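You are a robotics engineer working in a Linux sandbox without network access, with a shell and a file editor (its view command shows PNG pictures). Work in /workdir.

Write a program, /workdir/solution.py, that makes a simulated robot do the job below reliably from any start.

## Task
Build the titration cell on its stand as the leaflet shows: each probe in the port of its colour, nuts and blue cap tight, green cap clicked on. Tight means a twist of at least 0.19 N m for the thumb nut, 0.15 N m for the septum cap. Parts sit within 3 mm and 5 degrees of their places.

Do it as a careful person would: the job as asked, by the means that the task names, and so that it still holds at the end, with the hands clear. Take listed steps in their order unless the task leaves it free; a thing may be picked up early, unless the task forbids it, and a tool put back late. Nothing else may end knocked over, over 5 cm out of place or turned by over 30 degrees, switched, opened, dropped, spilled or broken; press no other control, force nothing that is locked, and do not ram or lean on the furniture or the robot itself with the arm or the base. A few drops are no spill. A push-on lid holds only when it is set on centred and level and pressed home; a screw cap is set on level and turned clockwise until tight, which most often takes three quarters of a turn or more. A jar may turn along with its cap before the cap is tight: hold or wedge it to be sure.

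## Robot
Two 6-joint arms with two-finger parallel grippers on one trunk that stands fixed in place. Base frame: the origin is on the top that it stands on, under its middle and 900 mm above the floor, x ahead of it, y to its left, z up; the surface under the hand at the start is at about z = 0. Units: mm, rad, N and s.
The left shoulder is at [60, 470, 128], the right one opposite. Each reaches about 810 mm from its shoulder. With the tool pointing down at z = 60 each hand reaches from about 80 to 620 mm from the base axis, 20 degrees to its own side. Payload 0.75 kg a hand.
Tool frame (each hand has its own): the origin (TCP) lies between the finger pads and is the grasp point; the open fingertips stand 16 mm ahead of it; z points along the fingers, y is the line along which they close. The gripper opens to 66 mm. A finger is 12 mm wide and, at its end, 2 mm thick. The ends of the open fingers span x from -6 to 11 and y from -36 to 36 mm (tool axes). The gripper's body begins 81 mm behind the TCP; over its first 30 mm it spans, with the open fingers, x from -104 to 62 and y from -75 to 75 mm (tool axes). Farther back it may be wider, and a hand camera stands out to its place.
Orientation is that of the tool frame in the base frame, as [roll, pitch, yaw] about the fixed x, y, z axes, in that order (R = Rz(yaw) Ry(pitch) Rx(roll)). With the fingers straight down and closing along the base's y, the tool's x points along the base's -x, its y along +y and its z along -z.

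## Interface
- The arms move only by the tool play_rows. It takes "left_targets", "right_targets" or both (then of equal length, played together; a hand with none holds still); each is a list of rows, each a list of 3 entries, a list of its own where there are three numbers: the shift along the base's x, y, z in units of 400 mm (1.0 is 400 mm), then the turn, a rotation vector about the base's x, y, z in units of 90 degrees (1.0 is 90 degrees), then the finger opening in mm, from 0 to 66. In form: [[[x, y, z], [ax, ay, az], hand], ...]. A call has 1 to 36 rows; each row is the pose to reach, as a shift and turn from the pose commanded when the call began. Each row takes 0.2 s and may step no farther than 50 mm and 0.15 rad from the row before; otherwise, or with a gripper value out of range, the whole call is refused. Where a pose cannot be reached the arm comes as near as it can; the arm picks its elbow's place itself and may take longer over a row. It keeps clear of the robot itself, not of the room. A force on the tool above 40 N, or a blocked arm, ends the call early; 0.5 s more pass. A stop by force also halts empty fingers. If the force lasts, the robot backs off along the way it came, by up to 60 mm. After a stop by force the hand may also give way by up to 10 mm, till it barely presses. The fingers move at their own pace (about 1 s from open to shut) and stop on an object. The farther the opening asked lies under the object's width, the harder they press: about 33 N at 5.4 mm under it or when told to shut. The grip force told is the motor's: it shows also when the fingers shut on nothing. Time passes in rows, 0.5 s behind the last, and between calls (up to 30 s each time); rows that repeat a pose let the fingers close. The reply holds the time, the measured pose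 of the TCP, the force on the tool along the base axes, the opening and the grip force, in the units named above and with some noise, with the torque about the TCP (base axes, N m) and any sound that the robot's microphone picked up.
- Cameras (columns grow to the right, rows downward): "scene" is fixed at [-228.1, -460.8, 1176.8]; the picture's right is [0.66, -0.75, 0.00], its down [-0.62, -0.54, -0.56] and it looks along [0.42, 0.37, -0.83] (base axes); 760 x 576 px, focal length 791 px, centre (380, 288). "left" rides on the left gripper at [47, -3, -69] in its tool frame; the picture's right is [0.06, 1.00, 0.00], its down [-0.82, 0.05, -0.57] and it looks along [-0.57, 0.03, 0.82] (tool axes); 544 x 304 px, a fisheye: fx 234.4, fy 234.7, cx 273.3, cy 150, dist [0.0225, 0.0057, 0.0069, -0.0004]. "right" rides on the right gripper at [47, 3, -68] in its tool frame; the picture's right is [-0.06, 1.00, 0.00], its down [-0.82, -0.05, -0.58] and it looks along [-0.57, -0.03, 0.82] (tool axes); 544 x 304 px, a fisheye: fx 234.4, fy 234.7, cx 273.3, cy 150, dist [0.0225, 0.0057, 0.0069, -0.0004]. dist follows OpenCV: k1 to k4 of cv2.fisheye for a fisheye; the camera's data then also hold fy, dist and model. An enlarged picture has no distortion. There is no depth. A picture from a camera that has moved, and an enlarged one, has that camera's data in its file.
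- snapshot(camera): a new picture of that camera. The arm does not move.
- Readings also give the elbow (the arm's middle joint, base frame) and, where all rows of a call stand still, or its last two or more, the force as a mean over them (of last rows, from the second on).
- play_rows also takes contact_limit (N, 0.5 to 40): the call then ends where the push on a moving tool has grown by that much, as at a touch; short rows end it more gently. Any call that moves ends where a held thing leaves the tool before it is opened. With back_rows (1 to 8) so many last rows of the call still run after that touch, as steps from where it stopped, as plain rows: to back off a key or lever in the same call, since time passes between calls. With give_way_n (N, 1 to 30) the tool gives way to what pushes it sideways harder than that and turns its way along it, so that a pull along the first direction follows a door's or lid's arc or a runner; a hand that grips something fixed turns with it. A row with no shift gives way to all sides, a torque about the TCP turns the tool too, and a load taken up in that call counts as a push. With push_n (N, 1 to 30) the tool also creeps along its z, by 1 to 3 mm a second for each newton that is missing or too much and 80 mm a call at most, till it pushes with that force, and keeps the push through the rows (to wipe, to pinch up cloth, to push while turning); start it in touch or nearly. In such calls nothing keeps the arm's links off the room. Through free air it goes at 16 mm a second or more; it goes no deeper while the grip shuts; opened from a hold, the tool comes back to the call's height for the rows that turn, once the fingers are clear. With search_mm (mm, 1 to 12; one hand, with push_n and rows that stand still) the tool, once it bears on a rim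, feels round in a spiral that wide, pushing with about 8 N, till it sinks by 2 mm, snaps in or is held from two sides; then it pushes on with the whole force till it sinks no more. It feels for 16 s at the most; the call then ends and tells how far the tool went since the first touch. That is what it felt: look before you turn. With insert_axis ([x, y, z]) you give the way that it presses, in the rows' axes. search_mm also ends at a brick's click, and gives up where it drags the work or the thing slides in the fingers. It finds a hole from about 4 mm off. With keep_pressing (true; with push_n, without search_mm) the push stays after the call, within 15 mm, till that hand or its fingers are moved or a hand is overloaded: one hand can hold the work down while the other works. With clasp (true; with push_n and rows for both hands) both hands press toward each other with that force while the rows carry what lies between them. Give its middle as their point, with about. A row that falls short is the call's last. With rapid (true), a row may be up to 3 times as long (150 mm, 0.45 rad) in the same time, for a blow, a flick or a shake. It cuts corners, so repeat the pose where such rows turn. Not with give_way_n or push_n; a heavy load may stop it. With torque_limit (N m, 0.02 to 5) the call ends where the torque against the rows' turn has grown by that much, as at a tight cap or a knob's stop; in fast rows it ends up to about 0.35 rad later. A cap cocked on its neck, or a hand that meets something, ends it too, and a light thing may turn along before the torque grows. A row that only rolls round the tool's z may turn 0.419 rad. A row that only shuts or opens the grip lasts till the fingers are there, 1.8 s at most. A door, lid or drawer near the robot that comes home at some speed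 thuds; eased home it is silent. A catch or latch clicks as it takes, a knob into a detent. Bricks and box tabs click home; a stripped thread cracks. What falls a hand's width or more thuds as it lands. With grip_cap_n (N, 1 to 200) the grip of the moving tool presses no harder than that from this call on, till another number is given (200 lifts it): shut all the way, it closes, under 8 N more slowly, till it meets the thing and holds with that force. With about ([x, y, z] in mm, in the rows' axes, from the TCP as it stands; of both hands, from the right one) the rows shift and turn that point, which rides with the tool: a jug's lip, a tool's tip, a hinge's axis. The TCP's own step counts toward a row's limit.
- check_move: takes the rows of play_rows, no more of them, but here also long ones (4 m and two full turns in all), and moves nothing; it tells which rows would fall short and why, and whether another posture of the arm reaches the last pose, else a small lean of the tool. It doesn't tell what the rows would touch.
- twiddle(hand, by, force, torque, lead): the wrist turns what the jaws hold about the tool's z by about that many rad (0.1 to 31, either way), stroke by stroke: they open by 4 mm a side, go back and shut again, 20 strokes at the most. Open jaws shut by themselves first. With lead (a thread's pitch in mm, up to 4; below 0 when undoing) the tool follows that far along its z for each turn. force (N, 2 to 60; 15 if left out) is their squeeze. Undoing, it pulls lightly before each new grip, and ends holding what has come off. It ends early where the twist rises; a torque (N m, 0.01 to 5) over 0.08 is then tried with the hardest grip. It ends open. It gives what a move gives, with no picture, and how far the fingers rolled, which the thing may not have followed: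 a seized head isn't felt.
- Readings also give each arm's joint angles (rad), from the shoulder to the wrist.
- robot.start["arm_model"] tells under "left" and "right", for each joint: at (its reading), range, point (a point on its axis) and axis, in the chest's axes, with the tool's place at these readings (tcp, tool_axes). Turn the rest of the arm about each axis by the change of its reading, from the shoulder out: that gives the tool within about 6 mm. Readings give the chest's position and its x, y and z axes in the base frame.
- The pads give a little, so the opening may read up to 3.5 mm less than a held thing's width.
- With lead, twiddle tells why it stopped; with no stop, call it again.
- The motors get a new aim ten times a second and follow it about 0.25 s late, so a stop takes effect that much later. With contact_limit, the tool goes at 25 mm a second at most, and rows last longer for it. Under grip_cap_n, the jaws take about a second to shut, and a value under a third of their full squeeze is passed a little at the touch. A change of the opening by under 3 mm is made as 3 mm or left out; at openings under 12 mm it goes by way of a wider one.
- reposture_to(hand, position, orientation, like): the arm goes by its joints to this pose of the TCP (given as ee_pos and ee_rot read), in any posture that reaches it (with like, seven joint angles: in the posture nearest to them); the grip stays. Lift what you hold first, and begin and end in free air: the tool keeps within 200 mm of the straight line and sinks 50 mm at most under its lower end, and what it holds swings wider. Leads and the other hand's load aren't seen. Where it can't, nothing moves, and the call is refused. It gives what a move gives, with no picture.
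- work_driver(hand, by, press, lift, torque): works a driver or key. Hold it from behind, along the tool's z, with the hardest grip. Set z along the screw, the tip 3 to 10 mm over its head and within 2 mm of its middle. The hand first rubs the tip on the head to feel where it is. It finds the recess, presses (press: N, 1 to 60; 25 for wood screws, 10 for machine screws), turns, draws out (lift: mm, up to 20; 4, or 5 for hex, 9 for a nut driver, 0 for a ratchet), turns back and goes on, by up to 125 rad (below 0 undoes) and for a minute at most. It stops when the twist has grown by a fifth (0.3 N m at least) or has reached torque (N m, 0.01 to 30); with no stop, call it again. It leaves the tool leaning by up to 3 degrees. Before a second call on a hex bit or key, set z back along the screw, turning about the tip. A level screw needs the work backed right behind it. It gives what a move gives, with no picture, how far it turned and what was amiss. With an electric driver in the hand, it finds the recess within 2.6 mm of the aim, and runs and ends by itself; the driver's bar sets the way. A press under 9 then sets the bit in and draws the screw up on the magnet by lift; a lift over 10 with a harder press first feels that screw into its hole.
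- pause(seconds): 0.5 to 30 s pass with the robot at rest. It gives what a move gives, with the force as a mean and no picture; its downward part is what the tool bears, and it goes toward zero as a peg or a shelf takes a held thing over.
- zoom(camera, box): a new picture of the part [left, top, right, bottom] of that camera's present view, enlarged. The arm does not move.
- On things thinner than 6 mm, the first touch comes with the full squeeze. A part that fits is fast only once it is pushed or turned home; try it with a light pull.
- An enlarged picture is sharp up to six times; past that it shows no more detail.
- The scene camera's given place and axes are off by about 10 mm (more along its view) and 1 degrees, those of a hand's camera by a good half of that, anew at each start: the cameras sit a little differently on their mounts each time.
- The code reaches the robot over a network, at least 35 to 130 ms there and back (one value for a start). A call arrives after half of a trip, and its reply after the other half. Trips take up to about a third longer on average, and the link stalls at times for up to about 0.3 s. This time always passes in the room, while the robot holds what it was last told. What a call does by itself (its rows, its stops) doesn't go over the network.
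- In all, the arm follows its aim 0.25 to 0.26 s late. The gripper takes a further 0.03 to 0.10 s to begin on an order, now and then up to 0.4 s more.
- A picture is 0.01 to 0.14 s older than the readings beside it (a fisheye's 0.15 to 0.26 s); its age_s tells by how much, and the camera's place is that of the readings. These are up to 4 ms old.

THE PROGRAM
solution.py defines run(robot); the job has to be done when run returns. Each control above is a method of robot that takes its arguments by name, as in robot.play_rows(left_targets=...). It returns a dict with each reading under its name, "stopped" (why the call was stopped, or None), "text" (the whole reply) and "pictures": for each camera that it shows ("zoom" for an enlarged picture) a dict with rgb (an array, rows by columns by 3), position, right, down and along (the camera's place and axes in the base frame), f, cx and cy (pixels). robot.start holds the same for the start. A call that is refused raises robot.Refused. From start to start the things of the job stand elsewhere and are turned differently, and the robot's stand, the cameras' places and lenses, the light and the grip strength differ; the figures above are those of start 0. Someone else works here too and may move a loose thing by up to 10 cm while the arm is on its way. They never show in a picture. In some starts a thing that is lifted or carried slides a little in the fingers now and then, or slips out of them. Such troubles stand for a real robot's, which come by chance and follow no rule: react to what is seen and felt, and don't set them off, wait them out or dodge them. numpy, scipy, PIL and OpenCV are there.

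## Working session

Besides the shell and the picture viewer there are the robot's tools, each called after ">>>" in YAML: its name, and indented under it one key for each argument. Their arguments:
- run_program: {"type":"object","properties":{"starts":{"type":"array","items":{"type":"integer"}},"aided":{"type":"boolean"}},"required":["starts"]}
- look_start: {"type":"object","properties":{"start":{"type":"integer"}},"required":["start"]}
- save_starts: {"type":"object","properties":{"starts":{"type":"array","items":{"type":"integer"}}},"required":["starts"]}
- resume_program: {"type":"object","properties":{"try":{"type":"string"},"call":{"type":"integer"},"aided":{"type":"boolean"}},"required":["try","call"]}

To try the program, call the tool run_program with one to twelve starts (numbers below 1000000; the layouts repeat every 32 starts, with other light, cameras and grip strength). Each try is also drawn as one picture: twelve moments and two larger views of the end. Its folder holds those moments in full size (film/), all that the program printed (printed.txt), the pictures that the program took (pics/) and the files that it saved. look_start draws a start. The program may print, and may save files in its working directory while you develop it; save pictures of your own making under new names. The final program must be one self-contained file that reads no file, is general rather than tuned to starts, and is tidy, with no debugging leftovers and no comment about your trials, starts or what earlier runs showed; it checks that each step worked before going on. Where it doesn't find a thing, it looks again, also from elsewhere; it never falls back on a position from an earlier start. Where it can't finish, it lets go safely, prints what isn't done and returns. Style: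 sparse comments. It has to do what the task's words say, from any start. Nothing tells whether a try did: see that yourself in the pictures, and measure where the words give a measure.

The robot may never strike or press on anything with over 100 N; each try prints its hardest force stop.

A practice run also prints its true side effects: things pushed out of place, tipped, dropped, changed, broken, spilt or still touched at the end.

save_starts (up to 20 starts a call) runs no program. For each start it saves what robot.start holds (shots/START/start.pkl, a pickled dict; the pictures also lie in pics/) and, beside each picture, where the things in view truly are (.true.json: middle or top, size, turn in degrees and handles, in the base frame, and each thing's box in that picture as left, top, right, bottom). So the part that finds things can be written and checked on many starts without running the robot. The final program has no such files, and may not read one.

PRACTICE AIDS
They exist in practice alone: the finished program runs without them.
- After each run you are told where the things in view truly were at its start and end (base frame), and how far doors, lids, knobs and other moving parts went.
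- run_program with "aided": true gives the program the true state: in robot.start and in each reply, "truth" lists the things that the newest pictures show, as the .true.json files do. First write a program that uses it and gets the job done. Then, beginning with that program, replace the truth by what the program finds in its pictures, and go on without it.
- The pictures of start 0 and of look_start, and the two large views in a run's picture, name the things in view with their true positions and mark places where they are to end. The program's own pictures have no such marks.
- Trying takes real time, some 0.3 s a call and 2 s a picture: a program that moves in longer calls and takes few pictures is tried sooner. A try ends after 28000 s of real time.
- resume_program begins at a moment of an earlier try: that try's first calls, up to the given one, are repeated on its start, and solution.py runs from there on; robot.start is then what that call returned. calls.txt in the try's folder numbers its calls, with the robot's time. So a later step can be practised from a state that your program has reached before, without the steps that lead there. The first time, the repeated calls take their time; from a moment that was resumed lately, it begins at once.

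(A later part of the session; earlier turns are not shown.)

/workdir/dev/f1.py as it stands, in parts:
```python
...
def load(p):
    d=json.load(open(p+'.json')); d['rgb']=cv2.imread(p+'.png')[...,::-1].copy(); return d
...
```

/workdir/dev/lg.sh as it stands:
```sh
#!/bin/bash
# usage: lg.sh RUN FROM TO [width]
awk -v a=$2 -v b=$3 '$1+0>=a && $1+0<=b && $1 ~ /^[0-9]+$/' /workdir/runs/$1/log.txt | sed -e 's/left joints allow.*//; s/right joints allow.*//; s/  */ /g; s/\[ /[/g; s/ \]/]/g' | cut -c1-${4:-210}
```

```bash
cd /workdir/dev && (timeout 550 python p1.py 0 1 2 3 4 5 6 7 8 9 > ../tmp/p1a.txt 2>&1 & timeout 550 python p1.py 10 11 12 13 14 15 16 17 18 19 > ../tmp/p1b.txt 2>&1; wait); cat ../tmp/p1a.txt ../tmp/p1b.txt
```

```text
0 [477, 729] cent:l12 glas:l0 (r12 cros:l6 seal:l0 head:l0 nut:l40@l (r12 nut:l0@l (r0 nut:l0@l (r0 sept:l12 blue:l0@l elec:r58 drai:l24 dryi:l33 dosi:l45 (r24 gree:l24 6.4s
1 [361, 681] cent:l12 glas:l0 (r0 cros:l6 seal:l0 head:l0 nut:l0@l nut:l33@l nut:r24@l sept:l12 blue:l24@l drai:l24 elec:r52 dryi:l33 dosi:l40 gree:l24 5.3s
2 [448, 578] cent:l12 glas:l0 (r33 cros:l6 seal:l0 head:l0 nut:l24@l nut:l12@l nut:r0@l sept:r24 blue:l12@l elec:r24 dosi:r40 dryi:r33 drai:r24 gree:l12 5.8s
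3 [880, 735] [head:r0 [seal:r0 [glas:r40 [nut:r12 DRAG[-225 -285]r33 cent:r12 glas:r0 cros:r6 seal:r0 head:r0 nut:r12@r nut:r0@r (l0 nut:r0@r SEPT!!! blue:r12@r [gree:r0 DRAG[-27 180]r33 DRAG[-15 180]l64 elec:l52 dosi:l33 dryi:l40 drai:l40 gree:r24 21.1s
4 [748, 610] [head:r0 [cent:r0 [glas:r0 DRAG[ -75 -195]r24 cent:r12 glas:r0 (l89* cros:r6 seal:r12 head:r0 nut:r24@r (l33 nut:r0@r (l33 nut:r0@r sept:r12 (l33 blue:r0@r DRAG[ 0 42]r40 [gree:r0 DRAG[ 9 63]l45 DRAG[-15  30]l33 drai:r40 elec:l52 DOSI!!! dryi:r52 gree:r0 31.7s
5 [399, 659] cent:l12 glas:l0 (l33 cros:l6 seal:l0 head:l0 (r50* nut:l0@l (r12 nut:l0@l NUT!!!@l sept:l24 blue:r40@l drai:l24 elec:r45 dryi:l33 dosi:l45 gree:l0 9.9s
6 [403, 667] cent:l12 glas:l0 (r0 cros:l6 seal:l0 head:l0 nut:l12@l nut:l0@l nut:l24@l sept:l24 blue:r40@l drai:l24 elec:r45 dryi:l33 dosi:l45 (r0 gree:l0 5.9s
7 [560, 484] [glas:l0 DRAG[-30  90]l24 cent:r12 glas:l0 (r12 cros:r6 seal:l0 head:l0 nut:r24@r nut:r24@l nut:r12@l sept:l0 blue:r12@l dosi:r24 elec:r12 dryi:r12 drai:r24 gree:r12 8.4s
8 [359, 614] [cros:l24 DRAG[75  0]l24 cent:l12 glas:l0 (l24 cros:l6 seal:l0 head:l0 nut:l0@l nut:l12@l nut:r45@l sept:l24 blue:l12@l drai:l24 dosi:r40 dryi:l33 elec:l58 gree:r33 9.1s
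9 [428, 669] cent:l12 glas:l0 (r0 cros:l6 seal:l0 head:l0 nut:l0@l (r24 nut:l12@l nut:r24@l sept:l12 blue:l12@l drai:l24 elec:r45 dryi:l33 dosi:l45 (r12 gree:l0 6.5s
10 [575, 486] DRAG[-15 -30]r24 cent:r12 glas:r12 cros:r6 seal:l12 head:l24 nut:r0@r nut:r0@r nut:r0@r sept:l24 blue:r0@r dosi:r0 elec:r0 dryi:r0 drai:r0 gree:r0 5.8s
11 [291, 687] [glas:l0 DRAG[60  0]l24 cent:l12 glas:l0 (r33 cros:l6 seal:l0 head:l0 nut:l24@l (r33 nut:l24@l nut:r33@l (r0 sept:l0 blue:l33@l elec:l40 drai:l12 dryi:l12 dosi:l24 (r0 gree:l0 9.4s
12 [479, 559] cent:l12 glas:l12 cros:l6 seal:l0 head:l0 nut:r24@l nut:r24@l nut:r0@r sept:r12 blue:r12@l elec:r33 dosi:r40 dryi:r24 drai:r24 gree:l24 6.0s
13 [331, 701] cent:l12 glas:l0 seal:l0 head:l0 nut:l24@l nut:l0@l nut:l40@l sept:l0 blue:l0@l dosi:l33 drai:l12 elec:l40 dryi:l12 gree:l24 5.0s
14 [393, 697] cent:l12 glas:l0 (l43* cros:l6 seal:l0 head:l0 nut:l0@l nut:l12@l nut:l24@l (r24 sept:l12 blue:l12@l drai:l24 elec:r64~1.0 dryi:l33 dosi:l45 (r0 gree:l0 6.9s
15 [911, 743] [cent:r0 [glas:r0 [sept:r24 DRAG[-270 -120]r33 cent:r12 glas:r0 (l12 cros:r6 seal:r12 head:r0 (l33 nut:r0@r (l12 nut:r0@r (l12 nut:r0@r sept:r0 (l12 blue:r0@r DRAG[-45 108]r40 DRAG[-45  75]l33 elec:l52* dosi:l40 drai:r33 dryi:l40 gree:l45 21.3s
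16 [365, 660] cent:l12 glas:l12 (r0 cros:l6 seal:l0 head:l0 nut:l0@l nut:l12@l nut:l33@l sept:l0 blue:l12@l drai:l24 dosi:r40 dryi:l24 elec:l52 gree:l0 5.5s
17 [743, 760] [cent:r0 [nut:r24 DRAG[-225 -180]r40 cent:r12 glas:r45 (r12 cros:r6 seal:r24 head:r0 nut:l40@r nut:r0@r (l12 nut:r12@r (l12 sept:r12 (l12 blue:r12@r DRAG[  0 105]l33 drai:l52 elec:l40 dosi:l56* dryi:l33 gree:l33 19.6s
18 [357, 641] cent:l12 glas:l0 (r40 cros:l6 seal:l0 head:l0 nut:l0@l nut:l33@l nut:r24@l blue:l33@l drai:l24 elec:r40 dryi:l24 dosi:l40 gree:l33 5.8s
19 [513, 469] DRAG[45  0]r24 cent:l12 glas:l0 (r71* cros:r6 seal:l0 head:l12 nut:r12@r nut:r12@l nut:r0@r sept:r12 blue:r0@r elec:r0 dosi:r12 dryi:r0 drai:r0 gree:r24 6.9s
```

```bash
cd /workdir && python dev/stack.py 018_start8 018_start2 018_start14 018_start16 2>&1 | cut -c1-220 | head -80; cat dev/stack.py
```

```text
018_start8
   111 [217. 139.] cent(1,0)   
   135 [217. 139.] cent(0,0) glas(0,0)  
   150 [217. 139.] cent(0,-1) glas(1,-3)  
   157 [217. 139.] cent(0,-1) glas(1,-1) stir(1,1) 
   162 [217. 139.] cent(0,-1) glas(1,-2) stir(1,1) 
   168 [217. 139.] cent(0,-1) glas(1,-2) stir(0,2) 
   178 [217. 139.] cent(-1,-1) glas(-1,-1)  
   184 [217. 139.] cent(0,-1) glas(0,-3)  
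   194 [217. 139.] cent(0,-1) glas(1,-2) stir(1,0) 
   216 [217. 139.] cent(0,-1) glas(0,-1) stir(1,1) seal(0,1)
   293 [217. 139.] cent(-1,1) glas(-1,2) stir(-1,1) seal(-2,3)
   316 [216. 139.] cent(0,1) glas(0,2) stir(0,1) seal(-1,3)
   350 [216. 139.] cent(0,1) glas(0,2) stir(0,2) seal(-1,3)
   383 [217. 138.] cent(-1,1) glas(-1,2) stir(-1,2) seal(-1,3)
   446 [217. 138.] cent(-1,1) glas(-1,2) stir(-1,2) seal(-1,4)
   510 [217. 138.] cent(-1,1) glas(-1,2) stir(-1,2) seal(-2,4)
018_start2
   61 [263.  71.] cent(0,0)   
   87 [263.  71.] cent(-1,1) glas(-1,2)  
   130 [263.  71.] cent(0,0) glas(2,0)  
   137 [263.  71.] cent(0,0) glas(1,0) stir(-1,1) 
   160 [263.  71.] cent(0,0) glas(0,1) stir(-1,2) seal(0,1)
   184 [263.  71.] cent(0,0) glas(1,0) stir(-1,2) seal(0,1)
   209 [263.  71.] cent(1,0) glas(1,1) stir(-1,2) seal(0,1)
   243 [264.  73.] cent(0,0) glas(1,0) stir(-1,1) seal(0,0)
   275 [263.  73.] cent(1,0) glas(2,0) stir(0,1) seal(1,0)
   311 [264.  73.] cent(0,0) glas(1,0) stir(-1,1) seal(0,0)
   367 [263.  72.] cent(1,0) glas(2,1) stir(0,2) seal(1,1)
   392 [263.  73.] cent(1,0) glas(2,0) stir(0,1) seal(1,0)
018_start14
   68 [321. 176.] cent(1,1)   
   93 [321. 176.] cent(0,1) glas(0,2)  
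   134 [321. 176.] cent(-1,-1) glas(-1,-1)  
   145 [321. 176.] cent(-1,1) glas(-1,1) stir(0,-4) 
   152 [321. 176.] cent(0,-1)   
   161 [321. 176.] cent(1,-1) glas(1,-2) stir(0,-5) 
   183 [321. 176.] cent(1,-1) glas(0,-1) stir(0,-5) seal(0,-1)
   277 [321. 178.] cent(1,-2) glas(1,-1) stir(0,-5) seal(0,-1)
   300 [321. 178.] cent(1,-1) glas(1,-1) stir(0,-5) seal(0,-1)
   335 [320. 178.] cent(1,-1) glas(1,-1) stir(0,-4) seal(0,0)
   391 [319. 179.] cent(1,-2) glas(2,-1) stir(1,-5) seal(1,-1)
   419 [318. 179.] cent(1,-1) glas(2,-1) stir(1,-5) seal(1,-1)
   490 [319. 179.] cent(0,-1) glas(1,-1) stir(0,-5) seal(0,-1)
   511 [318. 179.] cent(1,-1) glas(2,-1) stir(1,-5) seal(1,-1)
018_start16
   63 [255. 161.] cent(1,0)   
   90 [255. 161.] cent(1,-1) glas(2,-1)  
   137 [255. 161.] cent(1,0) glas(2,-1)  
   144 [255. 161.] cent(1,0) glas(2,-1) stir(1,0) 
   165 [255. 161.] cent(1,0) glas(2,-1) stir(1,0) seal(1,-1)
   187 [255. 161.] cent(1,-1) glas(2,-1) stir(1,0) seal(1,-1)
   210 [255. 161.] cent(1,0) glas(2,-1) stir(1,0) seal(1,-1)
   244 [255. 162.] cent(1,-1) glas(2,-1) stir(1,0) seal(1,-2)
   269 [255. 162.] cent(1,-1) glas(2,-1) stir(1,0) seal(1,-1)
   303 [255. 162.] cent(1,-1) glas(2,-1) stir(0,0) seal(1,-1)
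   331 [255. 162.] cent(1,0) glas(2,-1) stir(0,0) seal(1,-1)
   379 [255. 163.] cent(1,-1) glas(2,-2) stir(1,-1) seal(1,-2)
   406 [255. 163.] cent(2,-1) glas(2,-1) stir(1,0) seal(2,-2)
   459 [255. 163.] cent(2,-1) glas(2,-1) stir(1,0) seal(2,-1)
   556 [256. 164.] cent(1,-1) glas(2,-1) stir(0,0) seal(1,-2)
import pickle,sys,numpy as np
for run in sys.argv[1:]:
    calls=pickle.load(open('/workdir/runs/%s/calls.pkl'%run,'rb')); st={}; last=None; print(run)
    for n,(name,k,rep) in enumerate(calls,1):
        if name not in('zoom','snapshot'): continue
        now={u['name']:np.array(u['centre']) for u in rep.get('truth') or []}
        st.update(now)
        s=st.get('cell stirrer stand')
        if s is None or 'cell stirrer stand' not in now: continue
        o=[]
        for nm,z in(('centring ring',46),('glass titration cell',79),('stirring cross',48),('seal ring',119)):
            o.append('%s(%d,%d)'%(nm[:4],*(now[nm]-s)[:2]) if nm in now and abs(now[nm][2]-z)<2 and np.hypot(*(now[nm]-s)[:2])<15 else '')
        line=(tuple(s[:2]),o)
        if any(o) and (last is None or line[0]!=last[0] or any(a and a!=b for a,b in zip(o,last[1]))):
            print('  ',n,s[:2],*o)
            last=(line[0],[a or b for a,b in zip(o,last[1] if last else o)])
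```

```bash
cd /workdir && dev/sm.sh 018_start8 | cut -c1-1500; python - <<'E'
import pickle,numpy as np
calls=pickle.load(open('/workdir/runs/018_start8/calls.pkl','rb'))
last=None
for n,(name,k,rep) in enumerate(calls,1):
    if 205<n<300 and rep.get('truth'):
        d={u['name']:(u['centre'],u['tilt']) for u in rep['truth']}
        s=[d.get(x) for x in('cell stirrer stand','centring ring','glass titration cell','seal ring','cell head')]
        if s!=last and name in('zoom','snapshot'): print(n,s)
        last=s
E
```

```text
== 018_start8: The cell is built. calls 747 cpu 49 real 2514 
[39 DRAG [ 57.16 -33. 0. ] [60. 0. 0.] ['cross'] [183.93 131.6 0.39] 87.42]; 39 cross l0 e-1 s-1.2 [76 DRAG [ 57.16 -33. 0. ] [30. 0. 0.] [] [212.08 138.06 0.81] 72.41]; 89 centring ring l12 e-0 s-1.1 <++ t0.1 a0.4 z-0.7>; 112 glass l0 e11 s-0.2 <++ t0.1 a0.5 z-0.5>; 136 cross l6 e0 s0.1 <+- t0.2 a2.7 z-0.4>; 158 cross l6 s-0.4 <+- t0.1 a4.5 z-0.6>; 169 cross l6 e0 s0.2 <+- t0.1 a1.9 z-0.4>; 195 seal ring l0 e1 s-1.1 <++ t0.1 a0.5 z-0.9>; 217 head l0 e22 s-0.7 <++ t0.0 a0.3 z-0.8>; 241 nut l0 e1 s-1.4 T5.40 F; 294 nut l12 e1 s-1.8; 313 nut l0 T5.40 F; 351 nut r45 e6 e2 s-0.9; 377 nut l0 T5.40 F; 419 nut l0 T1.11 T; 447 nut l0 T0.36 T; 478 nut l0 T0.37 T; 511 nut l0 T0.02 T; 526 septum l0 e1 s0.7 <++ t0.3 a0.5 z0.0>; 547 blue cap l12 e6 s3.9; 566 blue cap l0 T1.40 F; 585 blue cap l0 T0.64 T; 601 electrode r45 e55 s-0.1 <+- t0.5 a0.2 z-0.4>; 631 drain tube l24 e60 s-0.0 <++ t0.2 a0.2 z0.0>; 659 dosing tip r33 e59 s12.8 <++ t0.9 a0.4 z1.8>; 687 drying tube l33 e6 s0.5 <++ t0.2 a0.2 z0.1>; 717 green cap r33 e1 HEARD:snap s-1.4 <+. t0.7 a0.1 z-0.1>
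206 [([217.0, 139.0, 77.0], 0), ([217.0, 138.0, 46.0], 0), ([218.0, 137.0, 79.0], 0), ([217.0, 139.0, 174.0], 1), ([444.0, 431.0, 16.0], 0)]
230 [([217.0, 139.0, 77.0], 0), ([217.0, 138.0, 46.0], 0), ([217.0, 138.0, 79.0], 0), ([217.0, 140.0, 119.0], 0), ([206.0, 144.0, 179.0], 0)]
```

```bash
cd /workdir && python - <<'E'
import pickle,numpy as np
calls=pickle.load(open('/workdir/runs/018_start8/calls.pkl','rb'))
last=None
for n,(name,k,rep) in enumerate(calls,1):
    if 205<n<320 and rep.get('truth'):
        d={u['name']:(*map(int,u['centre']),u['tilt']) for u in rep['truth']}
        s=[d.get(x) for x in('cell stirrer stand','centring ring','glass titration cell','seal ring','cell head')]
        if s!=last: print(n,name,s)
        last=s
E
dev/lg.sh 018_start8 228 262 170 | grep -v '#'
```

```text
206 zoom [(217, 139, 77, 0), (217, 138, 46, 0), (218, 137, 79, 0), (217, 139, 174, 1), (444, 431, 16, 0)]
207 play_rows [(217, 139, 77, 0), (217, 138, 46, 0), (218, 137, 79, 0), (217, 140, 137, 0), (444, 431, 16, 0)]
210 play_rows [(217, 139, 77, 0), (217, 138, 46, 0), (218, 137, 79, 0), (217, 140, 130, 0), (444, 431, 16, 0)]
211 play_rows [(217, 139, 77, 0), (217, 138, 46, 0), (218, 138, 79, 0), (217, 139, 121, 0), (444, 431, 16, 0)]
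212 play_rows [(217, 139, 77, 0), (217, 138, 46, 0), (218, 138, 79, 0), (217, 140, 119, 0), (444, 431, 16, 0)]
214 play_rows [(217, 139, 77, 0), (217, 138, 46, 0), (217, 138, 79, 0), (217, 140, 119, 0), (444, 431, 16, 0)]
224 play_rows [(217, 139, 77, 0), (217, 138, 46, 0), (217, 138, 79, 0), (217, 140, 119, 0), (443, 431, 84, 0)]
226 play_rows [(217, 139, 77, 0), (217, 138, 46, 0), (217, 138, 79, 0), (217, 140, 119, 0), (268, 175, 218, 1)]
227 play_rows [(217, 139, 77, 0), (217, 138, 46, 0), (217, 138, 79, 0), (217, 140, 119, 0), (207, 144, 198, 1)]
229 play_rows [(217, 139, 77, 0), (217, 138, 46, 0), (217, 138, 79, 0), (217, 140, 119, 0), (207, 144, 179, 0)]
230 zoom [(217, 139, 77, 0), (217, 138, 46, 0), (217, 138, 79, 0), (217, 140, 119, 0), (206, 144, 179, 0)]
232 play_rows [(217, 139, 77, 0), (217, 138, 46, 0), (217, 138, 79, 0), (217, 140, 119, 0), (206, 144, 174, 0)]
234 play_rows [(217, 139, 77, 0), (217, 138, 46, 0), (217, 138, 79, 0), (217, 140, 119, 0), (206, 144, 164, 0)]
235 play_rows [(217, 139, 77, 0), (217, 138, 46, 0), (217, 138, 79, 0), (217, 140, 119, 0), (206, 143, 143, 3)]
236 play_rows [(217, 139, 77, 0), (217, 138, 46, 0), (217, 138, 79, 1), (216, 139, 119, 1), (205, 144, 141, 1)]
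237 play_rows [(217, 139, 77, 0), (217, 138, 46, 0), (217, 138, 79, 0), (216, 140, 119, 0), (205, 144, 141, 1)]
238 play_rows [(217, 139, 77, 0), (217, 138, 46, 0), (217, 138, 79, 0), (217, 140, 119, 0), (206, 144, 141, 0)]
260 play_rows [(217, 139, 77, 0), (217, 138, 46, 0), (217, 139, 79, 0), (217, 140, 119, 0), (206, 144, 141, 0)]
265 play_rows [(217, 139, 77, 0), (217, 138, 46, 0), (217, 138, 79, 0), (216, 140, 119, 0), (206, 144, 141, 0)]
269 play_rows [(216, 139, 77, 0), (217, 137, 46, 0), (216, 138, 79, 0), (216, 139, 119, 0), (205, 143, 141, 0)]
273 play_rows [(216, 139, 77, 0), (217, 137, 46, 0), (217, 138, 79, 0), (216, 139, 119, 0), (205, 143, 141, 0)]
290 play_rows [(217, 139, 77, 0), (216, 140, 46, 0), (216, 141, 79, 0), (215, 142, 119, 0), (205, 143, 141, 0)]
311 play_rows [(216, 139, 77, 0), (216, 140, 46, 0), (216, 141, 79, 0), (215, 142, 119, 0), (205, 143, 141, 0)]
228 head true [207. 144. 198.] tilt1 z[181.0, 215.0] est-true [3.3 -1.4 0.2] inhand [0.3 0.2 -0.1 0.1 0.1 0.3] | stand e [3.4 -1.5 1.1]
229 . play l 4 t369 p [222.8 140.9 194.9] F [2.8 -6.3 -0.2] Mz 0.02 q1.56 w 20.90 33.00 
230 head true [206. 144. 179.] tilt0 z[163.0, 195.0] est-true [3.1 -2.1 -0.1] inhand [0.3 0.2 -0.1 0.1 0. 0.3] | stand e [3.4 -1.5 1.1]
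231 head true [206. 144. 179.] tilt0 z[163.0, 195.0] est-true [3.9 -2.5 -0.2] inhand [0.4 0.2 -0.1 0.1 0. 0.3] | stand e [3.4 -1.5 1.1]
232 . play l 3 t371 p [221.9 141.5 189.6] F [3. -5.7 -0.3] Mz -0.01 q1.56 w 20.90 33.30 
233 . play l 3 t372 p [222.2 141.5 189.8] F [-2.5 3. -4.8] Mz -0.03 q1.56 w 20.90 33.30 
234 . play l 5 t374 p [222.5 140.8 179.9] F [0.3 0.3 0.1] Mz 0.01 q1.55 w 20.90 33.30 
234 entered 22.20
235 . play l 7 t376 p [221.5 140.3 159.3] F [-0.3 0. 3.] Mz 0.00 q1.55 w 20.90 33.00 
236 . play l 5 t377 p [221.5 140.7 157.] F [1.2 -2. 7.9] Mz 0.03 q1.55 w 20.90 32.60 
236 seated -0.65
237 . play l 2 t378 p [221.6 140.7 157.] F [0.1 0.4 -2.8] Mz 0.01 q1.55 w 20.90 32.90 
238 . play l 1 t380 p [221.7 140.6 157.1] F [0.2 -0.7 -0.5] Mz -0.04 q1.55 w 29.00 0.00 
239 . play l 7 t382 p [222.5 140. 215.8] F [0.9 0. -3.3] Mz -0.02 q1.55 w 29.00 0.00 
240 head true [206. 144. 141.] tilt0 z[125.0, 157.0] est-true [3.3 -2.1 -0.1] | stand e [3.4 -1.5 1.1]
241 head true [206. 144. 141.] tilt0 z[125.0, 157.0] est-true [3.1 -2.1 -0.2] | stand e [3.4 -1.5 1.1]
241 ended [(True, False), (True, False)] [-0.02 -0.03 0.19 -0.17 -0.29 -0.81]
241 STEP nut real 585 cpu 27
241 PICK nut left slope 0 [288. -11. 12.]
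242 . play l 23 t387 p [288.2 -10.9 94.4] F [-4. 8.1 -1.4] Mz 0.00 q0.13 w 43.90 0.00 
243 nut true [284. -9. 13.] tilt0 z[4.0, 21.0] est-true [3.9 -1.8 -1.] | stand e [3.4 -1.4 1.1]
244 . play l 6 t390 p [285.1 -8.6 46.7] F [0.5 -1. 2.2] Mz 0.03 q0.12 w 43.90 0.00 
245 nut true [284. -9. 13.] tilt0 z[4.0, 21.0] est-true [3.9 -1.8 -1.] | stand e [3.4 -1.3 1.1]
246 . play l 5 t391 p [284.5 -7.9 23.5] F [0.1 -0.9 1.2] Mz -0.02 q0.12 w 43.90 0.10 
247 . play l 3 t393 p [285.3 -9.1 24.] F [-1.4 3.4 -0.3] Mz 0.01 q0.12 w 43.90 0.00 
248 . play l 1 t394 p [286. -10.4 25.5] F [0.7 -0.2 1.8] Mz 0.03 q0.12 w 24.60 33.20 
248 PLACE nut [159.35 163.03 146.54]
249 . play l 7 t396 p [285.9 -9.9 92.2] F [0.8 -1.7 -3.8] Mz 0.03 q0.12 w 24.60 33.60 
250 nut true [283. -9. 79.] tilt0 z[71.0, 88.0] est-true [4.4 -1.1 -0.1] inhand [0.4 0. 0.1 -0.9 1.8 -2.] | stand e [3.4 -1.3 1.1]
251 . play l 19 t401 p [160.4 163.9 203.5] F [0.7 -4.9 1.2] Mz 0.05 q0.12 w 24.60 32.60 
252 nut true [156. 164. 191.] tilt0 z[182.0, 200.0] est-true [2.4 -1.1 0.3] inhand [0.3 0.2 0.1 -0.8 1.3 -1.8] | stand e [3.4 -1.3 1.2]
253 . play l 4 t402 p [160.4 165.1 183.2] F [0.6 -0.3 3.2] Mz 0.02 q0.12 w 24.60 33.10 
254 nut true [156. 166. 171.] tilt0 z[162.0, 179.0] est-true [2.7 -2.4 -0.1] inhand [0.4 -0.1 0.1 -0.8 1.3 -1.8] | stand e [3.4 -1.3 1.2]
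255 nut true [156. 166. 171.] tilt0 z[162.0, 179.0] est-true [2.5 -1.6 -0.1] inhand [0.4 0.1 0.1 -0.8 1.4 -1.7] | stand e [3.4 -1.3 1.2]
256 . play l 3 t404 p [161.1 165.1 178.5] F [-0.5 -0.7 2.5] Mz 0.01 q0.13 w 24.60 33.30 
257 . play l 3 t406 p [161.3 165.1 178.4] F [-1.2 1.4 -0.6] Mz 0.01 q0.13 w 24.60 32.40 
258 . play l 3 t407 p [161.3 164.9 178.6] F [-0.8 4. -1.6] Mz 0.01 q0.13 w 24.60 33.50 
259 . play l 5 t408 p [160.9 164.1 168.7] F [0.1 -0.8 3.3] Mz -0.03 q0.13 w 24.60 32.60 
259 entered 1.36
260 . play l 4 t410 p [160.5 164.5 165.9] F [-0.2 -2.3 10.2] Mz 0.03 q0.13 w 24.60 33.20 
260 seated -1.43
261 . play l 2 t411 p [160.5 164.5 166.] F [-0.6 0.1 -1.2] Mz 0.02 q0.13 w 24.60 32.60 
262 . play l 1 t412 p [160.6 164.5 166.] F [0.5 0.8 0.] Mz 0.00 q0.13 w 34.50 0.20 
262 TURN nut 5.40 4.80
```

```bash
cd /workdir && dev/lg.sh 018_start8 283 293 170 | grep -v '#'; python - <<'E'
import pickle,numpy as np
for run in ('018_start8','018_start14','018_start2','018_start16'):
  calls=pickle.load(open('/workdir/runs/%s/calls.pkl'%run,'rb'))
  last=None; print(run)
  for n,(name,k,rep) in enumerate(calls,1):
    if rep.get('truth'):
        d={u['name']:np.array(u['centre']) for u in rep['truth']}
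        if 'seal ring' in d and 'cell stirrer stand' in d and abs(d['seal ring'][2]-119)<2:
            s=(d['seal ring']-d['cell stirrer stand'])[:2]
            if last is None or np.hypot(*(s-last))>1.5: print('  ',n,name,s,d['cell stirrer stand'][:2]); last=s
E
ls runs/018_start8; cat runs/018_start8/*.txt | grep -iE 'seal|cross|glass' | grep -v '^ *[0-9]' | head
```

```text
283 . play l 14 t461 p [160.6 164. 162.6] F [-0.1 1. 0.4] Mz 0.00 q2.70 w 35.60 0.00 
284 . play l 1 t462 p [158.7 163.7 162.6] F [-1. -0.3 1.] Mz -0.03 q2.71 w 24.40 32.90 
285 . play l 11 t465 p [159.9 165.6 161.9] F [-1.1 -0.1 1.1] Mz 0.03 q-1.00 w 24.20 33.10 
286 . play l 22 t470 p [159.9 163.9 161.7] F [-1. 0.7 -0.9] Mz 0.05 q-2.60 w 24.20 32.80 
287 . play l 1 t471 p [159.9 163.8 161.7] F [0.2 -1.7 1.1] Mz 0.02 q-2.61 w 35.20 0.10 
288 . play l 6 t473 p [160.4 163.8 161.7] F [1.2 -2.3 0.9] Mz -0.03 q-0.44 w 35.20 0.10 
289 . play l 1 t474 p [158.7 163.2 161.7] F [-1. -2.3 -1.1] Mz -0.04 q-0.43 w 23.00 33.20 
290 . play l 29 t480 p [158.3 165.2 161.2] F [-2. 2.6 4.1] Mz 0.04 q-2.59 w 23.00 33.00 
291 . play l 1 t482 p [158.3 165.2 161.2] F [-0.1 -0.5 0.5] Mz -0.02 q-2.59 w 35.00 0.00 
291 turned 5.40 False
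292 . play l 5 t483 p [158.7 164.6 203.4] F [0. 0. -2.3] Mz 0.00 q-2.59 w 35.00 0.10 
293 nut true [155. 164. 148.] tilt0 z[140.0, 157.0] est-true [2.8 -2.6 0.5] | stand e [2.7 -1.8 1.2]
018_start8
   212 play_rows [0. 1.] [217. 139.]
   290 play_rows [-2.  3.] [217. 139.]
018_start14
   179 play_rows [ 0. -1.] [321. 176.]
018_start2
   155 play_rows [0. 1.] [263.  71.]
018_start16
   161 play_rows [ 1. -1.] [255. 161.]
calls.pkl
calls.txt
ck_089.pkl
ck_112.pkl
ck_136.pkl
ck_195.pkl
ck_217.pkl
ck_241.pkl
ck_294.pkl
ck_351.pkl
ck_526.pkl
ck_547.pkl
ck_601.pkl
ck_631.pkl
ck_659.pkl
ck_687.pkl
ck_717.pkl
film
film.png
log.txt
ov
pics
printed.txt
solution.py
```

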